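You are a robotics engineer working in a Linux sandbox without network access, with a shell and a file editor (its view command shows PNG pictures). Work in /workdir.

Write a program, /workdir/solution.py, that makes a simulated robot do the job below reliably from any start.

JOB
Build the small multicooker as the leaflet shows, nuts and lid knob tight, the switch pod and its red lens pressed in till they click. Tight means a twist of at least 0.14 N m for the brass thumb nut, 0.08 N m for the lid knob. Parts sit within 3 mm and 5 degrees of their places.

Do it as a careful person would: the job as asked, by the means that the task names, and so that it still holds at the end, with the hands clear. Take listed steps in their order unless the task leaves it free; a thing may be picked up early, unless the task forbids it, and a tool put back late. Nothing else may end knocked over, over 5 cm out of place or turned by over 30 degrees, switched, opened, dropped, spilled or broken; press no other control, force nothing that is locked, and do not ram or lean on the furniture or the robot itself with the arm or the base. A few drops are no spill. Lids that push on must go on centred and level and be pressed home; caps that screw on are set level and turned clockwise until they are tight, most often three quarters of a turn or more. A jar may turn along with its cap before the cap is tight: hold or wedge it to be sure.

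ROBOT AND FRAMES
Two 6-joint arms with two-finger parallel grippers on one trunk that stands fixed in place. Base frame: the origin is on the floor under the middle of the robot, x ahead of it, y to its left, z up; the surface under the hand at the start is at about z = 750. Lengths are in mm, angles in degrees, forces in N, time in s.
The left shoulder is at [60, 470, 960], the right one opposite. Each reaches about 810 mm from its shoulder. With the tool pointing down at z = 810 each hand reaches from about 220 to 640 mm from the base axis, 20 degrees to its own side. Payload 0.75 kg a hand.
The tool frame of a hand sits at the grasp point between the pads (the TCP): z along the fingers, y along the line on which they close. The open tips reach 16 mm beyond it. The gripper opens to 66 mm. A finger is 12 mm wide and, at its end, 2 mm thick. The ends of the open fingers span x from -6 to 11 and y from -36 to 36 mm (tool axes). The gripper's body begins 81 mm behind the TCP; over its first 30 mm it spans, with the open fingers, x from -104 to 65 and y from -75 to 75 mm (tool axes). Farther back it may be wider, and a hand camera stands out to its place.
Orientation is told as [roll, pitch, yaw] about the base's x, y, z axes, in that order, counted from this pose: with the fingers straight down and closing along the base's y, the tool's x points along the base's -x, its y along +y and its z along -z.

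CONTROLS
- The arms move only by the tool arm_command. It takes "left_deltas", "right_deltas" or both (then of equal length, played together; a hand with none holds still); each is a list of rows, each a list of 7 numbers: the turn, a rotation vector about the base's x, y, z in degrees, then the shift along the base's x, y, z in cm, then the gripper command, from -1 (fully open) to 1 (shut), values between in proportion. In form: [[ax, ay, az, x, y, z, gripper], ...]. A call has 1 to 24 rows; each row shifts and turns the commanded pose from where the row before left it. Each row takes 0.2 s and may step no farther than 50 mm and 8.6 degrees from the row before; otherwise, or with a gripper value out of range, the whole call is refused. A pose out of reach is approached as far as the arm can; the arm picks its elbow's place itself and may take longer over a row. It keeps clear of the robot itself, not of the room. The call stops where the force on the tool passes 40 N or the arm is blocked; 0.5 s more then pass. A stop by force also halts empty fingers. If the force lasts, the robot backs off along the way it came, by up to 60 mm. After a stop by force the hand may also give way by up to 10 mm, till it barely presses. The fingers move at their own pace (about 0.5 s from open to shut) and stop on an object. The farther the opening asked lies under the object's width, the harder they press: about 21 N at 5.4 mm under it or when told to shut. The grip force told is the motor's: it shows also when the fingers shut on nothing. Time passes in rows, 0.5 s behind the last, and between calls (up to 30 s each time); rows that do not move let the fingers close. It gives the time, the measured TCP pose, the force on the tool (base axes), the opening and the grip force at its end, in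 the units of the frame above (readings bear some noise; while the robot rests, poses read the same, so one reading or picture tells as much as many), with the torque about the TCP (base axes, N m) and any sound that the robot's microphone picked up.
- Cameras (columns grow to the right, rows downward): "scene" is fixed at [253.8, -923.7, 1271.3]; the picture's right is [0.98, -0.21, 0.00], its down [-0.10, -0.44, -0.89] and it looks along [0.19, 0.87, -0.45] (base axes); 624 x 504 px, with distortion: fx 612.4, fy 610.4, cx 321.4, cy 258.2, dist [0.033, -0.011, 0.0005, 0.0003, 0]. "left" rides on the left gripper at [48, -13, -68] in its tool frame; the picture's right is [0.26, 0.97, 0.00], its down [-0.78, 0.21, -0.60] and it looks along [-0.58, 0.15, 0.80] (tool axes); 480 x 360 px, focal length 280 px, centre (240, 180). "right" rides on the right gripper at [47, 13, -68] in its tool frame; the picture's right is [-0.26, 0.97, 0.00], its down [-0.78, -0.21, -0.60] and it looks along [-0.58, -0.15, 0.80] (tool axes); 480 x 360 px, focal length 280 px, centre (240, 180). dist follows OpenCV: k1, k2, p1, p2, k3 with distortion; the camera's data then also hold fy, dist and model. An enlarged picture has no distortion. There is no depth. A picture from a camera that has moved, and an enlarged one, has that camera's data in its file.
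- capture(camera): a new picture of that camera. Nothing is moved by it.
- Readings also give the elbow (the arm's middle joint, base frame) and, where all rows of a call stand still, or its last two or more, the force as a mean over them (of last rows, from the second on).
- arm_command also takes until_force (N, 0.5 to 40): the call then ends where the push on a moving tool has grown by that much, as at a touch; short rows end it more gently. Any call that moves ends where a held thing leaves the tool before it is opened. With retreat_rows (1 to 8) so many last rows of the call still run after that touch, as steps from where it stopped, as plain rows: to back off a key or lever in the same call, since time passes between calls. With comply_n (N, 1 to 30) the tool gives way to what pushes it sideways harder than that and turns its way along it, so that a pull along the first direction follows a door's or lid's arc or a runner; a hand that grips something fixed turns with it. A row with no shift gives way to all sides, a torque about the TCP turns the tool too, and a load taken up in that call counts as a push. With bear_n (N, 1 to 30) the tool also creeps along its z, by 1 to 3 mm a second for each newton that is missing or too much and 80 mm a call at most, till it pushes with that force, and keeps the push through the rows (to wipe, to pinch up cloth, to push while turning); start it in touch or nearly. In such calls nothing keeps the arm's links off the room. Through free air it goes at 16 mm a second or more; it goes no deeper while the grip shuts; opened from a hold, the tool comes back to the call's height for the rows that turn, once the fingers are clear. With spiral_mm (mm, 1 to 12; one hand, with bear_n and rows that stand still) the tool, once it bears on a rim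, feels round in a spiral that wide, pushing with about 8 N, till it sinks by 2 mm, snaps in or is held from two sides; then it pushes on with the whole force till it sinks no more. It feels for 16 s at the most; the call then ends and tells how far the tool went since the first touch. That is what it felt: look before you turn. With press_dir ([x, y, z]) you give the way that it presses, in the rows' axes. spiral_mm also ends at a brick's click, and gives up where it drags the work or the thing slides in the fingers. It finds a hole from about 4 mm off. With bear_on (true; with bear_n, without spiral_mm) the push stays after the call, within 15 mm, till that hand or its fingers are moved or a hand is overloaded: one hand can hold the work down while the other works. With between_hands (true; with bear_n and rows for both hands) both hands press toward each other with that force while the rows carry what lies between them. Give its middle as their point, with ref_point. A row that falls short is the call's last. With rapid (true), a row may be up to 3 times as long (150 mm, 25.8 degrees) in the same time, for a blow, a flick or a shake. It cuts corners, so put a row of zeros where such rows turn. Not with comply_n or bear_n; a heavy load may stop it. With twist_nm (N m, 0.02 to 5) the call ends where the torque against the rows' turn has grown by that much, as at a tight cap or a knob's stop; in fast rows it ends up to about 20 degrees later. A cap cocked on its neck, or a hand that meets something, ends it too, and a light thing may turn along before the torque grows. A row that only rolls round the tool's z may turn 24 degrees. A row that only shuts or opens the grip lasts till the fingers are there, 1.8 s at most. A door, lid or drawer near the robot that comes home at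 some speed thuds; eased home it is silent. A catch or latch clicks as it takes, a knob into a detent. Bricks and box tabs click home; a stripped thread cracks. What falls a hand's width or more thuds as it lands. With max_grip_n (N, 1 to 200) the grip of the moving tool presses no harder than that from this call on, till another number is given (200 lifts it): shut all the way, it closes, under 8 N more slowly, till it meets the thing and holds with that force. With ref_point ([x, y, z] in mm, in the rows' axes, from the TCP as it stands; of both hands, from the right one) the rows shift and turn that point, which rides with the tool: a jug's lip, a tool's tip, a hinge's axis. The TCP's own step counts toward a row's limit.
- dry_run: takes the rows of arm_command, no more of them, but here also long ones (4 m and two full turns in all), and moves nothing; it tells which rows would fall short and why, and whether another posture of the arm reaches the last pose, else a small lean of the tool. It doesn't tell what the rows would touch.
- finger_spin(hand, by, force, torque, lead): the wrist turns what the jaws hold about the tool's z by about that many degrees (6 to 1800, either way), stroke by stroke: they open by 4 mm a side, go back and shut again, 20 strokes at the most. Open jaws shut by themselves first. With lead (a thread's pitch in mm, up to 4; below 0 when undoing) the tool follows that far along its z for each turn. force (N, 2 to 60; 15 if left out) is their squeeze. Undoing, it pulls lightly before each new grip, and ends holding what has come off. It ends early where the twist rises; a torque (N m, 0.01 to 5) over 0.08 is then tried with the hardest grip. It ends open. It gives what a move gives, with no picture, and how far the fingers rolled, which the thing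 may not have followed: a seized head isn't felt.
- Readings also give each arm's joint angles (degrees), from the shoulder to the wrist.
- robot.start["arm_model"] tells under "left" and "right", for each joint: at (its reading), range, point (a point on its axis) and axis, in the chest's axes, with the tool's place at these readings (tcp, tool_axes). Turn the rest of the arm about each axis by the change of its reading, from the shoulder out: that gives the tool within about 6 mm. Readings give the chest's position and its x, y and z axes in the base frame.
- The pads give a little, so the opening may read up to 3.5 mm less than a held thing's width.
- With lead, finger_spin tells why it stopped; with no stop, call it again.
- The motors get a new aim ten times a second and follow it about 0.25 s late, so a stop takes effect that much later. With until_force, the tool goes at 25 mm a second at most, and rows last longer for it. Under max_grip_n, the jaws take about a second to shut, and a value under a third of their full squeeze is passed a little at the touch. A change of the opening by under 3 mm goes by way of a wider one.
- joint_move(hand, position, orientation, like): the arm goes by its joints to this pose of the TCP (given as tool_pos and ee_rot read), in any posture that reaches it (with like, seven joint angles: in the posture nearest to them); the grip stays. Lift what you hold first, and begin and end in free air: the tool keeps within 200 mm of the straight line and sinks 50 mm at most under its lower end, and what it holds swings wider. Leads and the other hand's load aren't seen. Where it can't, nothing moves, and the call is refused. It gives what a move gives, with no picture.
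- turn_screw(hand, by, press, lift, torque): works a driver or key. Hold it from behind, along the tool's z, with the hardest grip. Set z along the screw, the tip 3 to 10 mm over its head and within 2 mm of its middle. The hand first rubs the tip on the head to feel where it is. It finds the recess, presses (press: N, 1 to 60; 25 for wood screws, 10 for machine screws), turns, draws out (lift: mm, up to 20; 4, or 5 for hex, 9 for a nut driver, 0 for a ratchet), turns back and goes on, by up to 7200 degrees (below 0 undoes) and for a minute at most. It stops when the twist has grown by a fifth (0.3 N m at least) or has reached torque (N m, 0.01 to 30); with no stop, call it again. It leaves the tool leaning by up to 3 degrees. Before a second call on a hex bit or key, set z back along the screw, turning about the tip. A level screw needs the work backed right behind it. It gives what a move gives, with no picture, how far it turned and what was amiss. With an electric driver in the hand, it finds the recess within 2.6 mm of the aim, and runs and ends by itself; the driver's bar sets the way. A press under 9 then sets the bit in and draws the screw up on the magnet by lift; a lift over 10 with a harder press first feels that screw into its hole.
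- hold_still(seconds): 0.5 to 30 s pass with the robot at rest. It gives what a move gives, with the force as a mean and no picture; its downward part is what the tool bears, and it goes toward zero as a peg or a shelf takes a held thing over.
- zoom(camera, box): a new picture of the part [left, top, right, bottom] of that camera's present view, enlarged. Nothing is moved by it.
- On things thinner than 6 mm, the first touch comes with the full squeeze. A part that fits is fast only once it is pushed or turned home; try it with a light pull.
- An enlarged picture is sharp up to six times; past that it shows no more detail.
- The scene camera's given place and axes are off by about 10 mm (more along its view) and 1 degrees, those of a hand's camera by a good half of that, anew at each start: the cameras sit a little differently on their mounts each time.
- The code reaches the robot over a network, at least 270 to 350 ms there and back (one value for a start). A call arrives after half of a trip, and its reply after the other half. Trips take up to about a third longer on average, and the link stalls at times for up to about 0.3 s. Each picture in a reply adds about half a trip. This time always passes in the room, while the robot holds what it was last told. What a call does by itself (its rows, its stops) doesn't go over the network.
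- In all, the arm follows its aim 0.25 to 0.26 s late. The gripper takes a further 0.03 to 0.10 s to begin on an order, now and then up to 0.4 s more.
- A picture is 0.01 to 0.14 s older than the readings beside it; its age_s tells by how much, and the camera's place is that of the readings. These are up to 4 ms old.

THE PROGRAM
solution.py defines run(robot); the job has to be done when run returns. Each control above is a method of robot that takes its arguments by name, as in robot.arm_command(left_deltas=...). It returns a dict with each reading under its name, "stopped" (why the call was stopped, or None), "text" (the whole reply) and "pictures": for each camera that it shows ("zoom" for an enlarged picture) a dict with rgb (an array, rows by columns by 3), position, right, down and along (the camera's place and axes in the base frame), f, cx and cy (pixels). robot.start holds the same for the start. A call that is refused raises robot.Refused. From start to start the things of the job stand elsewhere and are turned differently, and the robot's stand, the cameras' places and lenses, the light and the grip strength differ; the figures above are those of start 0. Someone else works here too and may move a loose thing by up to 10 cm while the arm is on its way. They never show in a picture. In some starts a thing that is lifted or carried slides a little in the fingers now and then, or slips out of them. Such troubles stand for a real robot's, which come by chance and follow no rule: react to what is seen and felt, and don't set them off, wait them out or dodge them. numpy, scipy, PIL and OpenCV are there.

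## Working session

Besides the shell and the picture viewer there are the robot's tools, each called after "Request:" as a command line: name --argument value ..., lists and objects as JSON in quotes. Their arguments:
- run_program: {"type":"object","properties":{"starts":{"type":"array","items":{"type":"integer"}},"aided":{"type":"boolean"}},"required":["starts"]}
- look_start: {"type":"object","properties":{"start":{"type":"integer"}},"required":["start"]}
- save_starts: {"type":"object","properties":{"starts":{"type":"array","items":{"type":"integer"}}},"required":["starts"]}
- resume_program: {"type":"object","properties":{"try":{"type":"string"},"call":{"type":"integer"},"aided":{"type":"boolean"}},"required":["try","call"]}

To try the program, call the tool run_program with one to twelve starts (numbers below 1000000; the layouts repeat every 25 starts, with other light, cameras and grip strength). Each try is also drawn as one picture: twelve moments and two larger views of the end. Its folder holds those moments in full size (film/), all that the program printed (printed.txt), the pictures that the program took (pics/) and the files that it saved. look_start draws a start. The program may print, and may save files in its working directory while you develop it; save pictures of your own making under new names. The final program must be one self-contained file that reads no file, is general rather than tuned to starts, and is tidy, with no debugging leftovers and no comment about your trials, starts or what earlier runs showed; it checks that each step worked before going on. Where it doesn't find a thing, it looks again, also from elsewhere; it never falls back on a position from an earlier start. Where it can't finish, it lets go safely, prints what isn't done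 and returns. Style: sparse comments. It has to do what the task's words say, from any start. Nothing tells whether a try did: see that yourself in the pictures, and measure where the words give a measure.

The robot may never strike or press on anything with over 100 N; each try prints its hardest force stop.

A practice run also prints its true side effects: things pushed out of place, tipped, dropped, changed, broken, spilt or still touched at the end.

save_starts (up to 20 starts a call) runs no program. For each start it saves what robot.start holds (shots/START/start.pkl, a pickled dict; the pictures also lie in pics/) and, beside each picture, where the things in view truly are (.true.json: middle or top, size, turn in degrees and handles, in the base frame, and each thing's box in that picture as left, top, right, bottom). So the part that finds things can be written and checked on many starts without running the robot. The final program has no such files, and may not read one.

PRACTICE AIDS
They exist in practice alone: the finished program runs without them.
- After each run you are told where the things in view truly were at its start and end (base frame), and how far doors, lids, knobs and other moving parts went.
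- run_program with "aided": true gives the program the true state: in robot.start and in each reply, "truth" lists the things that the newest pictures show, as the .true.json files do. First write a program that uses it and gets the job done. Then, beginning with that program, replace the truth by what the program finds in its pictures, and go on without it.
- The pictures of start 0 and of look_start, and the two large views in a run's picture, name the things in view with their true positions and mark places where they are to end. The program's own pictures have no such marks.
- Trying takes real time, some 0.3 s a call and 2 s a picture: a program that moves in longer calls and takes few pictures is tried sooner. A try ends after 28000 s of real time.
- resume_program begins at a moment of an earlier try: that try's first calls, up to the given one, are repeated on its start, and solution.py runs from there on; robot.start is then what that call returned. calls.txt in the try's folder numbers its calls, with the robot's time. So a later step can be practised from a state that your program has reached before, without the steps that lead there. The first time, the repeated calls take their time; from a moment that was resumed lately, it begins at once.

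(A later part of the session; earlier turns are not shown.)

```bash
cd /workdir && cat src/d_view.py src/g_world.py
```

```text
# ---------------------------------------------------------------- fitting shapes to pictures

BLUE, WOOD, BRASS, RED, PINK, GREEN, PALE, STEEL, DARK, TABLE = range(10)
# For each colour, against the mat's: log(r/g), log(b/g) and log(g), then their spreads.
TINTS = np.array([
    (0, 0, -0.2, 0.035, 0.035, 0.4), (0.38, -0.48, 0, 0.07, 0.11, 0.5), (0.4, -0.95, 0, 0.13, 0.24, 0.7),
    (1.1, -0.24, -0.6, 0.25, 0.14, 0.6), (0.56, -0.11, -0.3, 0.15, 0.06, 0.7), (-0.1, -0.28, 0.1, 0.11, 0.06, 0.7),
    (0.21, -0.22, 0.4, 0.05, 0.045, 0.5), (0.19, -0.18, 0.1, 0.045, 0.035, 0.7), (0.24, -0.2, -0.8, 0.08, 0.06, 0.45),
    (0.275, -0.265, 0, 0.025, 0.028, 0.2)], np.float32)


class View:
    """A picture and the pose of its camera; `white` is the mat's colour as that camera sees it."""

    def __init__(self, picture, camera, white=None):
        self.rgb, self.camera, self.back, self.white = picture["rgb"], camera, inv(camera), white
        self.f, self.middle = picture["f"], np.array([picture["cx"], picture["cy"]])
        smooth = blur(self.rgb.astype(np.float32), 0.8)
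        self.gy, self.gx = np.gradient(smooth, axis=(0, 1))
        self.faint = 1.2 + 0.012 * blur(smooth.mean(2), 2.0)
        self.free = cv2.copyMakeBorder(np.ones(np.array(self.faint.shape) - 6, np.uint8), 3, 3, 3, 3, cv2.BORDER_CONSTANT)
        self.fields, self.colours, self.hiders = {}, None, []

    def cover(self, points, mask=None):
        """Marks the outline of the points as hidden."""
        hull = cv2.convexHull(np.clip(self.project(points) - 0.5, -2e4, 2e4).round().astype(np.int32))
        cv2.fillConvexPoly(self.free if mask is None else mask, hull, 0)

    def likeness(self, colour, uv):
        """How much more the picture looks like this colour at these places than like the mat or the table."""
        if self.colours is None:
            r, g, b = np.moveaxis(np.log(cv2.pyrDown(self.rgb) + np.float32(4)) - np.float32(self.white), -1, 0)
            odds = [np.exp(-0.5 * sum(((v - t[k]) / t[k + 3]) ** 2 for k, v in enumerate((r - g, b - g, g)))) for t in TINTS]
            self.colours = [(255 * o / (o + (k != BLUE) * 2 * (odds[BLUE] + odds[TABLE]) + 0.06)).astype(np.uint8)
                            for k, o in enumerate(odds)]
        return sample(self.colours[colour], uv / 2 + 0.25) / 255.0

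    def project(self, points):
        p = apply(self.back, points)
        return p[..., :2] * (self.f / np.maximum(p[..., 2:], 1.0)) + self.middle

    def rays(self, uv):
        return np.concatenate([(uv - self.middle) / self.f, np.ones(uv.shape[:-1] + (1,))], -1) @ self.camera[:3, :3].T

    def on_plane(self, uv, z):
        d = self.rays(uv)
        return self.camera[:3, 3] + d * ((z - self.camera[2, 3]) / np.minimum(d[..., 2], -1e-3))[..., None]

    def frames(self, uv):
        return sample(self.free, uv) > 0

    def shows(self, points, others=()):
        shown = self.frames(self.project(points))
        sight = points[shown] - self.camera[:3, 3]
        far, sight = norm(sight).max(initial=0), unit(sight)
        for shape, T in list(others) + self.hiders:
            centre = apply(T, shape.centre) - self.camera[:3, 3]
            if centre @ centre - min((sight @ centre).max(initial=0), far) ** 2 > shape.radius ** 2 + max(norm(centre) - far, 0) * far * 2:
                continue
            back = inv(T)
            eye, index = apply(back, self.camera[:3, 3]), np.nonzero(shown)[0]
            shown[index] = ~shape.blocks(apply(back, points[index]), eye)
        return shown

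    def lines(self, shape, T, others=(), most=500):
        """Those of the shape's lines, in its own frame, that this picture shows."""
        found = shape.lines(apply(inv(T), self.camera[:3, 3]), T[2, :3], most,
                            lambda points: self.frames(self.project(apply(T, points))))
        return found[self.shows(apply(T, found[:, 6:9]), others)]

    def scale(self, point):
        return self.f / max((point - self.camera[:3, 3]) @ self.camera[:3, 2], 20.0)

    def field(self, level):
        """Harmonics of the edges' directions, spread over about 2 ** level pixels."""
        if level not in self.fields:
            a, b = np.sum(self.gx ** 2 - self.gy ** 2, 2), np.sum(2 * self.gx * self.gy, 2)
            size, angle = np.hypot(a, b), np.arctan2(b, a)
            rows, cols = np.indices(size.shape)
            at, across = np.dstack([cols, rows]) + 0.5, np.dstack([np.cos(angle / 2), np.sin(angle / 2)])
            crest = (size >= sample(size, at + across)) & (size >= sample(size, at - across))
            strength = crest * size / (size + (2 * self.faint) ** 2)
            waves = np.dstack([wave(k * angle) * strength for k in (1, 2) for wave in (np.cos, np.sin)])
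            for k in range(5):
                waves = cv2.pyrDown(waves) if k > 1 else waves.astype(np.float32)
                self.fields[k] = blur(waves, (1.0, 2.0, 1.9, 1.9, 1.9)[k]) * (1.25 * 2 ** k)
        return self.fields[level]

    def support(self, lines, T, offsets, level):
        """For T shifted by each offset, the length of the lines that lies on edges; and their whole length."""
        points = apply(T, lines[:, :3])
        run = self.project(points + lines[:, 3:6] @ T[:3, :3].T) - self.project(points)
        angle, length = 2 * np.arctan2(run[:, 0], -run[:, 1]), norm(run)
        p = np.float32(apply(self.back, points)) + np.float32(offsets @ self.camera[:3, :3])[:, None]
        uv = p[..., :2] * (np.float32(self.f) / np.maximum(p[..., 2:], 1)) + np.float32(self.middle)
        waves = sample(self.field(level), (uv - 0.5) / 2 ** max(level - 1, 0) + 0.5)
        agree = np.einsum("onk,kn->on", waves, np.float32([wave(k * angle) for k in (1, 2) for wave in (np.cos, np.sin)]))
        return np.minimum(agree, 1) @ length, length.sum()

    def probe(self, lines, T, pivot, reach):
        """Looks across the lines for edges: the edges' offsets and strengths, how the lines move with T and with the shape's size, their lengths."""
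        points = apply(T, lines[:, :3])
        uv = self.project(points)
        run = self.project(apply(T, lines[:, :3] + lines[:, 3:6])) - uv
        across = unit(run)[:, ::-1] * [1, -1]
        steps = np.arange(-np.ceil(reach) - 1, np.ceil(reach) + 1.1, 0.7)
        at = uv[:, None] + steps[:, None] * across[:, None]
        gx, gy, (nx, ny) = sample(self.gx, at), sample(self.gy, at), across.T[:, :, None, None]
        rise = gx * nx + gy * ny
        size, askew = norm(rise), norm(gx * ny - gy * nx)
        lighter = np.sign(np.sum((self.project(apply(T, lines[:, :3] + lines[:, 9:])) - uv) * across, 1))
        contrary = (rise[:, 1:-1].sum(2) * (lighter * (norm(lines[:, 9:]) > 0.5))[:, None]) < 0
        low, mid, high = size[:, :-2], size[:, 1:-1], size[:, 2:]
        crest = (mid > low) & (mid >= high) & (askew[:, 1:-1] < 0.5 * mid)
        offsets = steps[1:-1] + 0.35 * (low - high) / np.minimum(low - 2 * mid + high, -1e-6) * crest
        strength = crest * mid / sample(self.faint, uv)[:, None]
        strength = np.where(contrary, np.minimum(0.2 * strength, 0.7), strength)
        best = np.argsort(-strength, 1)[:, :5]
        local = apply(self.back, points)
        slope = np.c_[across, -np.sum(across * local[:, :2], 1) / local[:, 2]] * (self.f / local[:, 2:]) @ self.camera[:3, :3].T
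        return (np.take_along_axis(offsets, best, 1), np.take_along_axis(strength, best, 1),
                np.c_[np.radians(np.cross(points - pivot, slope)), slope, np.sum(slope * (points - points.mean(0)), 1)], norm(run))


class Fit:
    """A pose found for a shape, its covariance, the share of its lines that lie on edges and their length in pixels."""

    def __init__(self, T, spread, share, length):
        self.T, self.spread, self.share, self.length = T, spread, share, length


def refine(shape, views, T, guess, spread, others=(), reach=1.5):
    """Draws the pose T onto the edges within `reach` mm, held by the covariance `spread` about `guess`."""
    prior = np.diag([0] * 6 + [(shape.radius / 0.2) ** 2])
    prior[:6, :6] = np.linalg.inv(spread)
    for wide in (reach, reach / 2, 0.0):
        parts = []
        for view in views:
            lines, scale = view.lines(shape, T, others), view.scale(apply(T, shape.centre))
            if len(lines) > 3:
                floor = np.hypot(0.55, 0.1 * scale)
                width = min(max(0.6 * wide * scale, floor), 12)
                parts.append(view.probe(lines, T, T[:3, 3], 2.5 * width) + (np.tile([width, floor], (len(lines), 1)),))
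        if not parts:
            return Fit(T, spread, 0.0, 0.0)
        offsets, strength, J, lengths, widths = (np.concatenate(p) for p in zip(*parts))
        clear = strength ** 2 / (strength ** 2 + 2)
        appeal = clear * np.sqrt(strength / (strength.max(1, keepdims=True) + 1e-6))
        weight = np.minimum(lengths / (6 * widths[:, 1]), 1)
        step, off = np.zeros(7), np.r_[gap(guess, T), 0]
        for shrink in (1, 1, 0.8, 0.6, 0.5, 0.5):
            width = np.maximum(widths[:, 0] * shrink, widths[:, 1])
            miss = offsets - (J @ step)[:, None]
            near = np.exp(-0.5 * (miss / width[:, None]) ** 2)
            belief = appeal * near / (np.sum(appeal * near, 1, keepdims=True) + 0.15) * (weight / width ** 2)[:, None]
            info = J.T @ (J * belief.sum(1)[:, None])
            step += np.linalg.solve(info + prior, J.T @ np.sum(belief * miss, 1) - prior @ (off + step))
        T = nudged(T, step[:6])
        hit = np.max(clear * np.exp(-0.25 * (miss / widths[:, 1:]) ** 2), 1)
        share, length = np.sum(hit * lengths) / lengths.sum(), lengths.sum()
    return Fit(T, np.linalg.inv(info + prior)[:6, :6], share, length)


def snap(shape, views, T, spread, others, reach):
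    """Refines the pose T first within `reach`, then finely."""
    return refine(shape, views, refine(shape, views, T, T, spread, others, reach).T, T, spread, others, 1.0)


def spread_of(turn, shift, R=np.eye(3)):
    """A pose's covariance from its turns and shifts about and along the axes R."""
    axes = np.kron(np.eye(2), R)
    return axes @ np.diag(np.square(np.r_[np.broadcast_to(turn, 3), np.broadcast_to(shift, 3)])) @ axes.T


# ---------------------------------------------------------------- what is where

class Thing:
    """A part and its pose, which is None while it is lost."""

    def __init__(self, kind, T=None):
        self.kind, self.shape, self.T = kind, kind.shape, T
        self.built = False

    @property
    def middle(self):
        return apply(self.T, self.kind.middle)


class World:
    """The mat, the fixtures and the parts."""

    def __init__(self, origin):
        self.origin = origin
        self.things = [Thing(kind) for kind in KINDS.values() for _ in range(COUNTS[kind.name])]
        self.fixed = [(MAT, pose(origin)), (FIXTURES, pose(origin))]
        self.leaflet = None

    def all(self, name):
        return [thing for thing in self.things if thing.kind.name == name]

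    def solids(self, skip=()):
        return self.fixed[1:] + [(t.shape, t.T) for t in self.things if t.T is not None and t not in skip]

    def inset(self, points):
        """How far inside the mat's edge the points lie."""
        p = np.asarray(points)[..., :2] - self.origin[:2]
        return np.minimum(p - MAT_LOW, MAT_HIGH - p).min(-1)

    def floor(self, points):
        return np.where(self.inset(points) > 0, MAT_Z, TABLE_Z)

    def decks(self, point):
        """The heights of those built parts under the point on which a small part can lie."""
        return [t.T[2, 3] + z for name, radius, z in (("base", 77, 20.0), ("plate", 50, 14.0)) for t in self.all(name)
                if t.built and norm((point - t.T[:3, 3])[:2]) < radius]

    def spots(self, pitch):
        """Points all over that part of the table on which things may lie."""
        xs, ys = np.meshgrid(np.arange(-212, 250, pitch), np.arange(-580, 581, pitch), indexing="ij")
        points = np.stack([xs, ys, 0 * xs], -1) + self.origin
        points[..., 2] = self.floor(points)
        return points

    def open_space(self, skip, kept):
        """A function that tells how far points on the table lie from anything there and from the outlines `kept`."""
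        spots = self.spots(3.0)
        free = np.pad(np.ones(np.array(spots.shape[:2]) - 2, np.uint8), 1)

        def cells(points):
            return (points - spots[0, 0])[..., [1, 0]] / 3.0

        outlines = [apply(T, piece.edges[:, :3]) for shape, T in self.solids(skip) for piece in shape.pieces]
        for outline in outlines + list(kept) + [self.leaflet.corners]:
            cv2.fillConvexPoly(free, cv2.convexHull(cells(outline).round().astype(np.int32)), 0)
        space = cv2.distanceTransform(free, cv2.DIST_L2, 5) * 3.0
        return lambda points: sample(space, cells(points) + 0.5)

    def laid(self, kind, R, xy):
        """The pose in which a part with the axes R rests with its middle over xy."""
        T = pose(np.r_[xy[:2], 0] - R @ kind.middle, R)
        points = apply(T, kind.shape.points)
        return shifted(T, EZ * np.max(self.floor(points) - points[:, 2]))

    def fence_leaflet(self):
        """Keeps the hands out of the place behind the parts where the leaflet leans."""
        points = np.vstack([apply(t.T, t.kind.hull) for t in self.things if t.T is not None]) - self.origin
        front = max(208, points[np.abs(points[:, 1]) < 280, 0].max(initial=0) + 8)
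        corners = mirrored([(front, 300, -12), (front + 115, 300, 260), (front + 400, 300, 260), (front + 400, 300, -12)])
        self.leaflet = Block(PALE, corners + self.origin)

    def room(self, balls, skip=(), extra=(), within=12.0):
        """The room that each ball has, counted up to `within`."""
        p, r = balls[..., :3].reshape(-1, 3), balls[..., 3].ravel()
        shoulder = np.hypot(p[:, 0] - 60, np.abs(p[:, 1]) - 470)
        found = np.minimum.reduce([r + within, p[:, 2] - TABLE_Z, np.maximum(p[:, 0] - 140, p[:, 2] - 860),
                                   np.maximum(shoulder - 105, p[:, 2] - 1000)])
        if self.leaflet:
            found = np.minimum(found, self.leaflet.distance(p))
        for shape, T in self.fixed[:1] + self.solids(skip) + list(extra):
            near = np.nonzero(norm(p - apply(T, shape.centre)) < shape.radius + found)[0]
            if len(near):
                found[near] = shape.distance(apply(inv(T), p[near]), found[near])
        return (found - r).reshape(balls.shape[:-1])


# ---------------------------------------------------------------- finding things in pictures

def find_mat(views, lines_at):
    """The origin of the mat: that crossing of its grid which puts its edges where they show."""
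    share = np.linspace(0.03, 0.97, 24)[:, None]
    corners = np.array([MAT_LOW, (MAT_HIGH[0], MAT_LOW[1]), MAT_HIGH, (MAT_LOW[0], MAT_HIGH[1])])
    edge = np.vstack([a + share * (b - a) for a, b in zip(corners, np.roll(corners, -1, 0))])
    inward = np.repeat([(0, 1), (-1, 0), (0, -1), (1, 0)], len(share), 0)
    origins = np.array(list(itertools.product(range(5, 15), range(-6, 7)))) * GRID + lines_at - [3.8, 8.9]
    score = np.zeros(len(origins))
    for view, side in itertools.product(views, (1, -1)):
        xy = origins[:, None] + edge + side * 20 * inward
        uv = view.project(np.dstack([xy, np.full(xy.shape[:2], MAT_Z)]))
        score += side * np.sum((view.likeness(BLUE, uv) - 0.4) * view.frames(uv), 1)
    return np.r_[origins[score.argmax()], MAT_Z]


def colour_share(shape, T, views, others=()):
    """How well the colours in the pictures agree with the shape at T."""
    pick = np.arange(0, len(shape.skin), len(shape.skin) // 150 + 1)
    points, normals = apply(T, shape.skin[pick, :3] + 0.4 * shape.skin[pick, 3:]), shape.skin[pick, 3:] @ T[:3, :3].T
    total, weights = 0.0, 1e-6
    for view in views:
        weight = np.maximum(np.sum(unit(view.camera[:3, 3] - points) * normals, 1), 0)
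        weight *= view.shows(points, [(shape, T)] + list(others))
        for colour in set(shape.colours[pick]):
            total += np.sum(view.likeness(colour, view.project(points)) * weight * (shape.colours[pick] == colour))
        weights += weight.sum()
    return total / weights


def proposals(world, kind, views, others, near, within):
    """Places, the likeliest first, where the pictures show the colours of this kind of part."""
    shape = kind.shape
    pitch = np.clip(shape.radius / 4, 4, 10)
    spots = world.spots(pitch)
    wanted = norm(spots - near)[..., None] < within if near is not None else np.ones(spots.shape[:2] + (1,), bool)
    spots, best = spots[wanted[..., 0]], np.full(wanted.shape[:2], -1.0)
    masks = [view.free.copy() for view in views]
    for (view, mask), (other, T) in itertools.product(zip(views, masks), others):
        for piece in other.pieces:
            view.cover(apply(T, piece.edges[::3, :3]), mask)
    for rest in kind.rests[:2]:
        top = np.nonzero((shape.skin[:, 3:] @ rest[2] > 0.3) & ~shape.blocks(shape.skin[:, :3] + 0.3 * shape.skin[:, 3:], 2000 * rest[2]))[0]
        top = top[np.linspace(0, len(top) - 1, int(np.clip(shape.radius / 2, 6, 30))).astype(int)]
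        lowest = (kind.hull @ rest[2]).min()
        inner = (shape.skin[top, :3] - kind.middle) @ rest.T
        inner[:, 2] = shape.skin[top, :3] @ rest[2] - lowest
        inner = (rot(2, 137.5 * np.arange(len(top)) - heading(inner)) @ inner[..., None])[..., 0]
        outer = ring_points(norm(inner[:, :2]).max() + 0.6 * inner[:, 2].max() + 5, inner[:, 2].mean(), 6)
        colours = np.r_[shape.colours[top], np.full(6, np.bincount(shape.colours[top]).argmax())]
        signs = np.r_[np.full(len(top), 1 / len(top)), np.full(6, -0.6 / 6)]
        total, weights = np.zeros(len(spots)), np.zeros(len(spots))
        for view, mask in zip(views, masks):
            seen = np.nonzero(sample(mask, view.project(spots + EZ * inner[:, 2].mean())))[0]
            uv = view.project(spots[seen, None] + np.r_[inner, outer])
            free = sample(mask, uv)
            value = sum((view.likeness(c, uv[:, colours == c]) * free[:, colours == c]) @ signs[colours == c] for c in set(colours))
            weight = (view.f / norm(spots[seen] - view.camera[:3, 3])) ** 2
            total[seen] += weight * value
            weights[seen] += weight * (free[:, :len(top)].mean(1))
        best[wanted[..., 0]] = np.maximum(best[wanted[..., 0]], total / (weights + 0.3))
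    peaks = (best >= cv2.dilate(best, np.ones((7, 7)))) & (best > 0.12)
    return world.spots(pitch)[peaks][np.argsort(-best[peaks])]


def best_views(views, point, radius, others, count=3):
    points = point + np.r_[ring_points(0.7 * radius, 0, 8), [EZ * radius / 2]]
    worth = np.array([view.shows(points, others).mean() * view.scale(point) ** 0.7 for view in views])
    return [views[k] for k in np.argsort(-worth)[:count] if worth[k] > 0.3 * worth.max()]


def stances(world, kind, spot):
    """The poses in which the part may rest about the spot, in groups, each with its likelihood and sway."""
    inset, reach = world.inset(spot), norm(kind.hull[:, :2]).max()
    levels = [z for z, there in ((MAT_Z, inset > -12), (TABLE_Z, inset < -3)) if there] + world.decks(spot)
    downhill = unit(np.array([world.inset(spot - e) - world.inset(spot + e) for e in np.eye(3)]))
    steepest = min(np.degrees(np.arctan(1.2 * (MAT_Z - TABLE_Z) / reach)), 30)
    tilts = np.linspace(0, steepest, 3 if steepest > 12 else 2)[1:] if -reach - 5 < inset < 12 else ()
    for k, rest in enumerate(kind.rests):
        Rs = rot(2, kind.headings(rest, 10 if kind.shape.radius > 50 else 24 if kind.round else 15)) @ rest
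        for z in levels:
            Ts = pose(spot * [1, 1, 0] - Rs @ kind.middle, Rs)
            yield shifted(Ts, EZ * (z - (kind.hull @ rest[2]).min() - Ts[0, 2, 3])), (1, 0.8, 0.7)[min(k, 2)], kind.sway
        for tilt in tilts if k < 2 else ():
            yield [world.laid(kind, rotvec(tilt * np.cross(EZ, downhill)) @ R, spot) for R in Rs], (0.9, 0.7)[k], 4.0


def evidence(shape, views, T, offsets, blurred):
    """How much speaks for the shape at T shifted by each offset, when it may lie `blurred` mm off."""
    total = 0.0
    for view in views:
        level = int(np.clip(np.round(np.log2(blurred * view.scale(apply(T, shape.centre)))), 0, 4))
        on, whole = view.support(view.lines(shape, T, most=200), T, offsets, level)
        total = total + on - 0.25 * whole
    return total


def merit_of(shape, fit, views, others):
    least = 2.5 * shape.radius * views[0].scale(fit.T[:3, 3])
    return fit.share * colour_share(shape, fit.T, views, others) ** 0.4 * fit.length / np.hypot(fit.length, least)


def search(world, kind, views, spot, others, before=None):
    """The merit and the best fit of this kind of part about the spot, be it as `before` or resting in any way."""
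    shape = kind.shape
    others = [(s, T) for s, T in others if norm(apply(T, s.centre) - spot) < s.radius + shape.radius + 120]
    views = best_views(views, spot + kind.middle / 2 if before is None else apply(before, kind.middle), shape.radius, others)
    if not views:
        return 0.0, None
    pitch = np.clip(shape.radius / 8, 2, 4.5)
    offsets = np.array(list(itertools.product(*[np.arange(-4, 5) * pitch] * 2, [0])))

    def settled(T, likely, sway):
        spread = about(spread_of([sway, sway, 8], [5, 5, 0.5 + 0.4 * sway]), T, apply(T, shape.centre))
        fit = refine(shape, views, T, T, spread, others, 1.6 * pitch)
        if fit.share > 0.25:
            fit = refine(shape, views, fit.T, T, spread, others, 0.7 * pitch)
        return (fit.share - 0.3) * fit.length * likely, fit, likely, sway

    tries = []
    for Ts, likely, sway in stances(world, kind, spot):
        scores = np.array([evidence(shape, views[:2], T, offsets, 0.6 * pitch) for T in Ts])
        for rank, k in enumerate(np.argsort(-scores.max(1))[:2]):
            tries.append((scores[k].max() * likely * 0.8 ** rank, shifted(Ts[k], offsets[scores[k].argmax()]), likely, sway))
    tries.sort(key=lambda t: -t[0])
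    found = [settled(*t[1:]) for t in tries[:1] + [t for t in tries[1:5] if t[0] > 0.5 * tries[0][0]]]
    if before is not None:
        found.append(settled(before, 1.1, 0.4 if tilt_of(before) < 2 else 3.0))
    _, fit, likely, sway = max(found, key=lambda f: f[0])
    if not kind.round and tilt_of(fit.T) < 35 and fit.share > 0.25:
        Ts = fit.T @ pose((0, 0, 0), rot(2, kind.headings(np.eye(3), 200 / shape.radius)))
        scores = np.array([evidence(shape, views, T, np.zeros((1, 3)), 2.0)[0] for T in Ts])
        peaks = np.nonzero((scores >= np.roll(scores, 1)) & (scores >= np.roll(scores, -1)))[0]
        found += [settled(Ts[k], likely, sway) for k in peaks[np.argsort(-scores[peaks])[:3]]]
    fit = max(found, key=lambda f: f[0])[1]
    return merit_of(shape, fit, views, others), fit


def about(spread, T, pivot):
    """The covariance of the pose T from one whose turns are about the pivot."""
    lever = np.eye(6)
    lever[3:, :3] = np.radians(np.cross(np.eye(3), T[:3, 3] - pivot)).T
    return lever @ spread @ lever.T


def detect(world, thing, views, near=None, within=0.0, tries=5):
    """Looks for a part in the pictures, away from the other parts; returns its merit and pose."""
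    others, best = world.solids([thing]), (0.0, None)
    spots = list(proposals(world, thing.kind, views, others, near, within)[:tries])
    for spot in spots if near is None else [np.r_[near[:2], world.floor(near)]] + spots:
        merit, fit = search(world, thing.kind, views, spot, others)
        if merit > best[0]:
            points = apply(fit.T, thing.shape.points[::7])
            inside = [s.distance(apply(inv(T), points), 0).min() for s, T in others]
            if min(inside) > -4 or thing.kind.name == "paddle":
                best = merit, fit.T
        if best[0] > 0.4:
            break
    return best
```

```bash
cd /workdir && cat tools/dbg.py tools/build.py tools/show.py tools/tn.py tools/dev.py tools/ed.py; cat tmp/nonuts.py; ls runs
```

```text
import pickle as _pk, time as _tm, base64 as _b64, traceback as _tb
LOG=[]; NOW=[0]; CALL=[0]; STOP=99; RESUME=None
np.set_printoptions(suppress=True,precision=1,linewidth=200)
_out=open('trace.txt','w')
def say(*a): print('%4d'%CALL[0],*a,file=_out,flush=True)
_print=print
def print(*a,**k):
    _print(*a,**k)
    if 'file' not in k: say('##',*a)
class Counting:
    def __init__(s,r): s._r=r; s.start=r.start; s.Refused=r.Refused
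    def __getattr__(s,n):
        def f(**k):
            CALL[0]+=1; r=getattr(s._r,n)(**k); s.last=r; NOW[0]=r.get('time_s',NOW[0])
            if r.get('stopped'): say('STOPPED',n,r['stopped'])
            snd=[l for l in r['text'].split('\n') if any(w in l.lower() for w in ('sound','heard','click','thud','crack'))]
            if snd: say('SOUND',snd,r.get('heard'))
            return r
        return f
def state(job):
    W=job.world
    return dict(call=CALL[0],x=job.rig.cal.x,P=job.rig.cal.P,hands=[((h.aim,h.lessons),h.drift,h.width,job.white[h],W.things.index(h.held) if h.held else None,h.hold,(h.grip.T,h.grip.width) if h.grip else None) for h in job.hands],origin=W.origin,things=[(t.T,t.built) for t in W.things],leaflet=W.leaflet.corners if W.leaflet else None,site=job.site,kept=job.kept,done=job.done,lens={n:{k:(v if k!='rgb' else v.shape) for k,v in p.items()} for n,p in job.rig.robot.start['pictures'].items()},model=job.rig.robot.start['arm_model'])
def restore(job,S):
    job.rig.cal.x,job.rig.cal.P=S['x'],S['P']; W=job.world=World(S['origin']); W.leaflet=Block(PALE,S['leaflet']) if S['leaflet'] is not None else None
    for t,(T,b) in zip(W.things,S['things']): t.T,t.built=T,b
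    for h,(aim,drift,width,white,held,hold,grip) in zip(job.hands,S['hands']):
        (h.aim,h.lessons),h.drift,h.width,job.white[h],h.hold=aim,drift,width,white,hold; h.held=None if held is None else W.things[held]; h.grip=Grip(*grip) if grip else None
    job.site,job.kept,job.done=S['site'],S['kept'],S['done']; CALL[0]=S['call']
def hook(cls,name,after=None,before=None):
    f=getattr(cls,name)
    def g(self,*a,**k):
        c=before(self,*a,**k) if before else None
        r=f(self,*a,**k)
        if after: after(self,r,c,*a,**k)
        return r
    setattr(cls,name,g)
def save(job,tag):
    _pk.dump(state(job),open('state_%d.pkl'%CALL[0],'wb')); say('=====',tag,'t=%.0f cpu=%.0f wall=%.0f'%(NOW[0],_tm.process_time(),_tm.time()-T0))
def _view(self,v,c,hand,picture,camera):
    v.call=CALL[0]; W=self.world
    LOG.append(dict(call=picture.get('call',CALL[0]),hand=hand.name,camera=camera,f=v.f,middle=v.middle,white=v.white,opening=hand.opening,tool=camera@inv(self.rig.cal.mount(hand.name)),held=W.things.index(hand.held) if hand.held else None,hold=hand.hold,q=hand.q,things=[t.T for t in W.things] if W else None))
hook(Worker,'view_of',_view)
hook(Rig,'shoot',lambda s,r,c,*a,**k:r.update(call=CALL[0]))
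hook(Worker,'travel',lambda s,r,c,h,G:say('travel',h.name,G[:3,3].round(),'err',gap(G,h.tool)))
hook(Worker,'settle',lambda s,r,c,h,*a,**k:say('  settle',r,CALL[0]-c),lambda *a,**k:CALL[0])
hook(Worker,'confirm',lambda s,r,c,t,h:say('confirm',t.kind.name,r,gap(c,t.T),'tilt %.0f'%tilt_of(t.T),'drift',gap(inv(h.drift)@h.tool,h.tool)),lambda s,t,h:t.T)
hook(Worker,'size_up',lambda s,r,c,h,*a:say('  size_up %.2f'%r.share,'len %d'%r.length,gap(inv(h.grip.T),h.hold),'open %.1f'%h.opening))
hook(Worker,'pick',lambda s,r,c,t,m:say('picked',r,'open %.1f of %.1f'%(m.hand.opening,m.grip.width)),lambda s,t,m:say('PICK',t.kind.name,m.hand.name,t.middle.round(),'tilt %.0f'%(180-tilt_of(t.T@m.grip.T)),'->','seat' if m.final else m.goal[:3,3].round(),'tilt %.0f'%(180-tilt_of(m.goal@m.grip.T))))
hook(Worker,'find',lambda s,r,c,ts,*a:say('found',[(t.kind.name,*t.middle.round().astype(int).tolist(),round(tilt_of(t.T))) for t in ts]))
hook(Job,'build',lambda s,r,c,st:say('built',st.name),lambda s,st:(save(s,st.name),s.done<STOP or 1/0))
hook(Job,'place_base',lambda s,r,c:say('site',s.site[:3,3],heading(s.site[:3,0]).round(1),'origin',s.world.origin),lambda s:save(s,'base'))
_demand=demand
import sys as _sys
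def _tr(fr,ev,arg):
    if ev=='call' and fr.f_code.co_name=='inspect':
        def loc(fr,ev,arg):
            L=fr.f_locals
            if 'off' in L and L['off'] is not LASTOFF[0]: LASTOFF[0]=L['off']; say('inspect %.2f'%L['fit'].share,L['off'])
            return loc
        return loc
LASTOFF=[None]
_inspect=Job.inspect
def _insp(s,*a):
    _sys.settrace(_tr)
    try: return _inspect(s,*a)
    finally: _sys.settrace(None)
Job.inspect=_insp
hook(Job,'find_cooker',lambda s,r,c,*a:say('  cooker %.2f'%LAST[0].share,'len %d'%LAST[0].length,gap(c,LAST[0].T)),lambda s,*a:s.world.all('base')[0].T)
STRICT=99; SETBACKS=[0]
def _strict(s):
    SETBACKS[0]+=1
    if SETBACKS[0]>STRICT: 1/0
hook(Job,'regain',None,_strict)
hook(Job,'line_up',lambda s,r,c,st,h:say('lined up',gap(r,h.tool@h.hold)))
hook(Job,'wiggle',lambda s,r,c,h,seat,z,rad:say('  wiggle',rad,z,gap(seat,h.tool@h.hold),h.force))
_refine=refine; LAST=[None]
def refine(*a,**k):
    LAST[0]=_refine(*a,**k); return LAST[0]
hook(Job,'find_parent',lambda s,r,c,st,*a:say('  parent %.2f'%LAST[0].share,'len %d'%LAST[0].length,gap(c,r)),lambda s,st,*a:s.world.all(st.parent)[0].T@st.seat)
def _line(s,r,c,h,G,*a,**k):
    if k.get('touching'): say('  touch',gap(G,h.tool),'F',h.force)
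hook(Rig,'line',_line)
JL=[]
def _fb(s,ways,**k): return {h:(h.q,h.aim)+h.rows_for(w) for h,w in ways.items()}
def _fa(s,r,c,ways,**k):
    for h,w in ways.items(): JL.append(dict(call=CALL[0],hand=h.name,q0=c[h][0],aim0=c[h][1],rows=c[h][2],aim=c[h][3],at=c[h][4],way=w,q=h.q,learnt=h.aim,k=k,stopped=r,held=h.held is not None,t=NOW[0]))
hook(Rig,'follow',_fa,_fb)
_detect=detect
def detect(w,t,*a,**k):
    r=_detect(w,t,*a,**k)
    if r[0]<.45: say('  detect',t.kind.name,'%.2f'%r[0],None if r[1] is None else r[1][:3,3].round())
    return r
_search=search
def search(w,kind,views,spot,others,before=None):
    r=_search(w,kind,views,spot,others,before)
    if before is not None and r[1]: say('  search %.2f share %.2f'%(r[0],r[1].share))
    return r
def run(robot):
    global T0; T0=_tm.time()
    robot=Counting(robot)
    if RESUME:
        S=_pk.loads(_b64.b64decode(RESUME)); robot.start=dict(robot.start,arm_model=S['model'],pictures={n:dict(p,rgb=np.zeros(p['rgb'],np.uint8)) for n,p in S['lens'].items()})
    job=Job(robot)
    if RESUME: restore(job,S)
    try: main(job)
    except Setback as e: print('Not done:',e)
    except ZeroDivisionError: pass
    except Exception: print(_tb.format_exc()[-900:])
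    finally:
        _pk.dump(LOG,open('log.pkl','wb')); _pk.dump(JL,open('joints.pkl','wb'))
        if job.world: save(job,'end')
        _print('done',job.done,'calls',CALL[0],'t=%.0f cpu=%.0f wall=%.0f'%(NOW[0],_tm.process_time(),_tm.time()-T0))
def main(job): job.work()
hook(Rig,'roll',lambda s,r,c,h,to,pace,**k:(pace<23 or k) and say('  roll %.0f->%.0f tw %.2f'%(c,h.spin,h.twist),'open',h.opening,'F',h.force),lambda s,h,*a,**k:h.spin)
hook(Job,'regrip',lambda s,r,c,st,h,t,spin,z,off:say('regrip %.2f'%LAST[0].share,'h %.1f'%z,'z %.1f'%(LAST[0].T[2,3]-c[2,3]),'moved',gap(c,s.world.all(st.parent)[0].T@st.seat)[3:5],'in hand',h.hold[:3,3],h.opening,'t %.0f'%NOW[0]),lambda s,st,*a:s.world.all(st.parent)[0].T@st.seat)
hook(Job,'screw',None,lambda s,st,h:save(s,'screw'))
import sys,glob,base64
src=''.join(open(f).read() for f in sorted(glob.glob('/workdir/src/*.py')))
for extra in sys.argv[1:]:
    if extra.endswith('.pkl'): src+='\nRESUME=%r\n'%base64.b64encode(open(extra,'rb').read())
    elif '=' in extra: src+='\n'+extra+'\n'
    else: src+='\n\n'+open(extra).read()
open('/workdir/solution.py','w').write(src)
compile(src,'solution.py','exec'); print(len(src.splitlines()),'lines')
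# show.py RUN call call ... : pictures with the model as believed at the next picture (suffix r = raw)
exec(open('/workdir/tools/dev.py').read())
L,S=load_run(sys.argv[1]); ks=sorted(L); ims=[]
for a in sys.argv[2:]:
    k=int(a.rstrip('rb')); e=L[k]; nx=[L[j] for j in ks if j>k and L[j]['things'] and norm(gap(L[j]['camera'],e['camera']))>1e-3]
    it=[] if a.endswith('r') else items_of(e,None if a.endswith('b') else nx[0] if nx else dict(things=[t for t,_ in S['things']],held=None))
    ims.append(label(overlay(view_of(e),it,k=1),a))
tile(ims,min(3,len(ims)))
# tn.py kind 'runglob' ... [fix=1.0,2.0] [held] [wide]: tune a shape on the logged close-ups
exec(open('/workdir/tools/dev.py').read())
name=sys.argv[1]; kind=KINDS[name]; V=[];TS=[];SP=[];TAG=[]; args=sys.argv[2:]
fix=[x for a in args if a.startswith('fix=') for x in a[4:].split(',')]
for d in sorted(d for a in args if '_' in a or '*' in a for d in glob.glob('/workdir/runs/'+a)):
    if not os.path.exists(d+'/log.pkl'): continue
    L,S=load_run(os.path.basename(d)); ks=sorted(L)
    for k in ks:
        e=L[k]
        if not e['things'] or (e['f']<400 and 'wide' not in args): continue
        nx=[L[j] for j in ks if j>k and L[j]['things'] and norm(gap(L[j]['camera'],e['camera']))>1e-3]; nx=nx[0] if nx else dict(things=[t for t,_ in S['things']],held=None)
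        for i,n in enumerate(NAMES):
            if n!=name: continue
            held=e['held']==i
            if held and 'held' not in args: continue
            T=e['tool']@(nx if nx['held']==i else e)['hold'] if held else nx['things'][i] if nx['held'] in (i,e['held']) or e['things'][i] is None else e['things'][i]
            if T is None: continue
            v=view_of(e); c=apply(T,kind.shape.centre)
            if v.frames(v.project(apply(T,kind.shape.points))).mean()<(.5 if kind.shape.radius<40 else .03) or norm(c-v.camera[:3,3])>260: continue
            v.hiders=v.hiders+[(KINDS[m].shape,e['tool']@e['hold'] if e['held']==j else U) for j,(m,U) in enumerate(zip(NAMES,e['things'])) if j!=i and U is not None]
            low=apply(T,kind.hull)[:,2].min(); floor=MAT_Z if low>757 else TABLE_Z
            onfloor=not held and abs(low-floor)<5 and (tilt_of(T)<4 or abs(tilt_of(T)-90)<4)
            if onfloor:
                sight=c-v.camera[:3,3]; T=shifted(T,sight/sight[2]*(floor-low))
            sp=about(spread_of([.3,.3,2],[2,2,.5]) if onfloor else spread_of(2,2),T,c)
            f=refine(kind.shape,[v],T,T,sp,reach=2.); f=refine(kind.shape,[v],f.T,T,sp,reach=1.)
            if f.share>.45: V.append(v); TS.append(f.T if not onfloor else shifted(f.T,0*EZ)); SP.append(sp); TAG.append('%s:%d%s %.2f'%(d[-10:],k,'h' if held else 'f' if onfloor else '',f.share))
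pick=np.unique(np.linspace(0,len(V)-1,min(len(V),18)).astype(int)); V,TS,SP,TAG=([x[i] for i in pick] for x in (V,TS,SP,TAG))
sh,Ts,text=tune_src(name.upper(),V,TS,SP,fixed=fix,wide=.3,sig=.7); print(text); print(len(V),np.round([refine(sh,[v],T,T,s,reach=.5).share for v,T,s in zip(V,Ts,SP)],2))
pick=np.unique(np.linspace(0,len(V)-1,min(len(V),6)).astype(int))
tile([label(overlay(V[i],[(sh,Ts[i])],k=1),TAG[i]) for i in pick],3)
import sys,pickle,json,glob,os
sys.path.insert(0,'/workdir/tools')
for _f in sorted(glob.glob('/workdir/src/*.py')): exec(compile(open(_f).read(),_f,'exec'))
np.set_printoptions(suppress=True,precision=2,linewidth=200)
from mont import mont
from tr import truth
CH={'left':Chain(-1,[60,470,960]),'right':Chain(1,[60,-470,960])}
def picq(h,p): return CH[h].inverse(pose(p['position'],Rotation.from_matrix(np.array([p['right'],p['down'],p['along']]).T).as_matrix())@inv(MOUNTS[h]))
exec(open('/workdir/tools/draw.py').read())
exec(open('/workdir/tools/tune.py').read())
exec(open('/workdir/tools/plot.py').read())
exec(open('/workdir/tools/sv.py').read())
exec(open('/workdir/tools/lg.py').read())
def sub(f,a,b,n=1):
    f=f if '/' in f else __import__('glob').glob('/workdir/src/'+f+'_*.py')[0]
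    s=open(f).read(); assert s.count(a)>=1,(f,a); open(f,'w').write(s.replace(a,b,n))
def between(f,a,b,new):
    f=f if '/' in f else __import__('glob').glob('/workdir/src/'+f+'_*.py')[0]
    s=open(f).read(); i=s.index(a); j=s.index(b,i) if b else len(s); open(f,'w').write(s[:i]+new+s[j:])
del STEPS[5:8]
002_start0
003_start0
004_start2
005_start2
006_start2
007_start2
008_start0
008_start1
008_start10
008_start11
008_start2
008_start3
008_start4
008_start5
008_start6
008_start7
008_start8
008_start9
009_start2
009_start8
010_start0
010_start2
011_start2
012_start2
013_start2
014_start0
014_start1
014_start3
015_start0
015_start2
015_start4
016_start0
016_start2
016_start4
017_start0
018_start0
019_start0
020_start0
021_start0
022_start0
023_start0
024_start0
025_start0
026_start0
027_start0
028_start0
```

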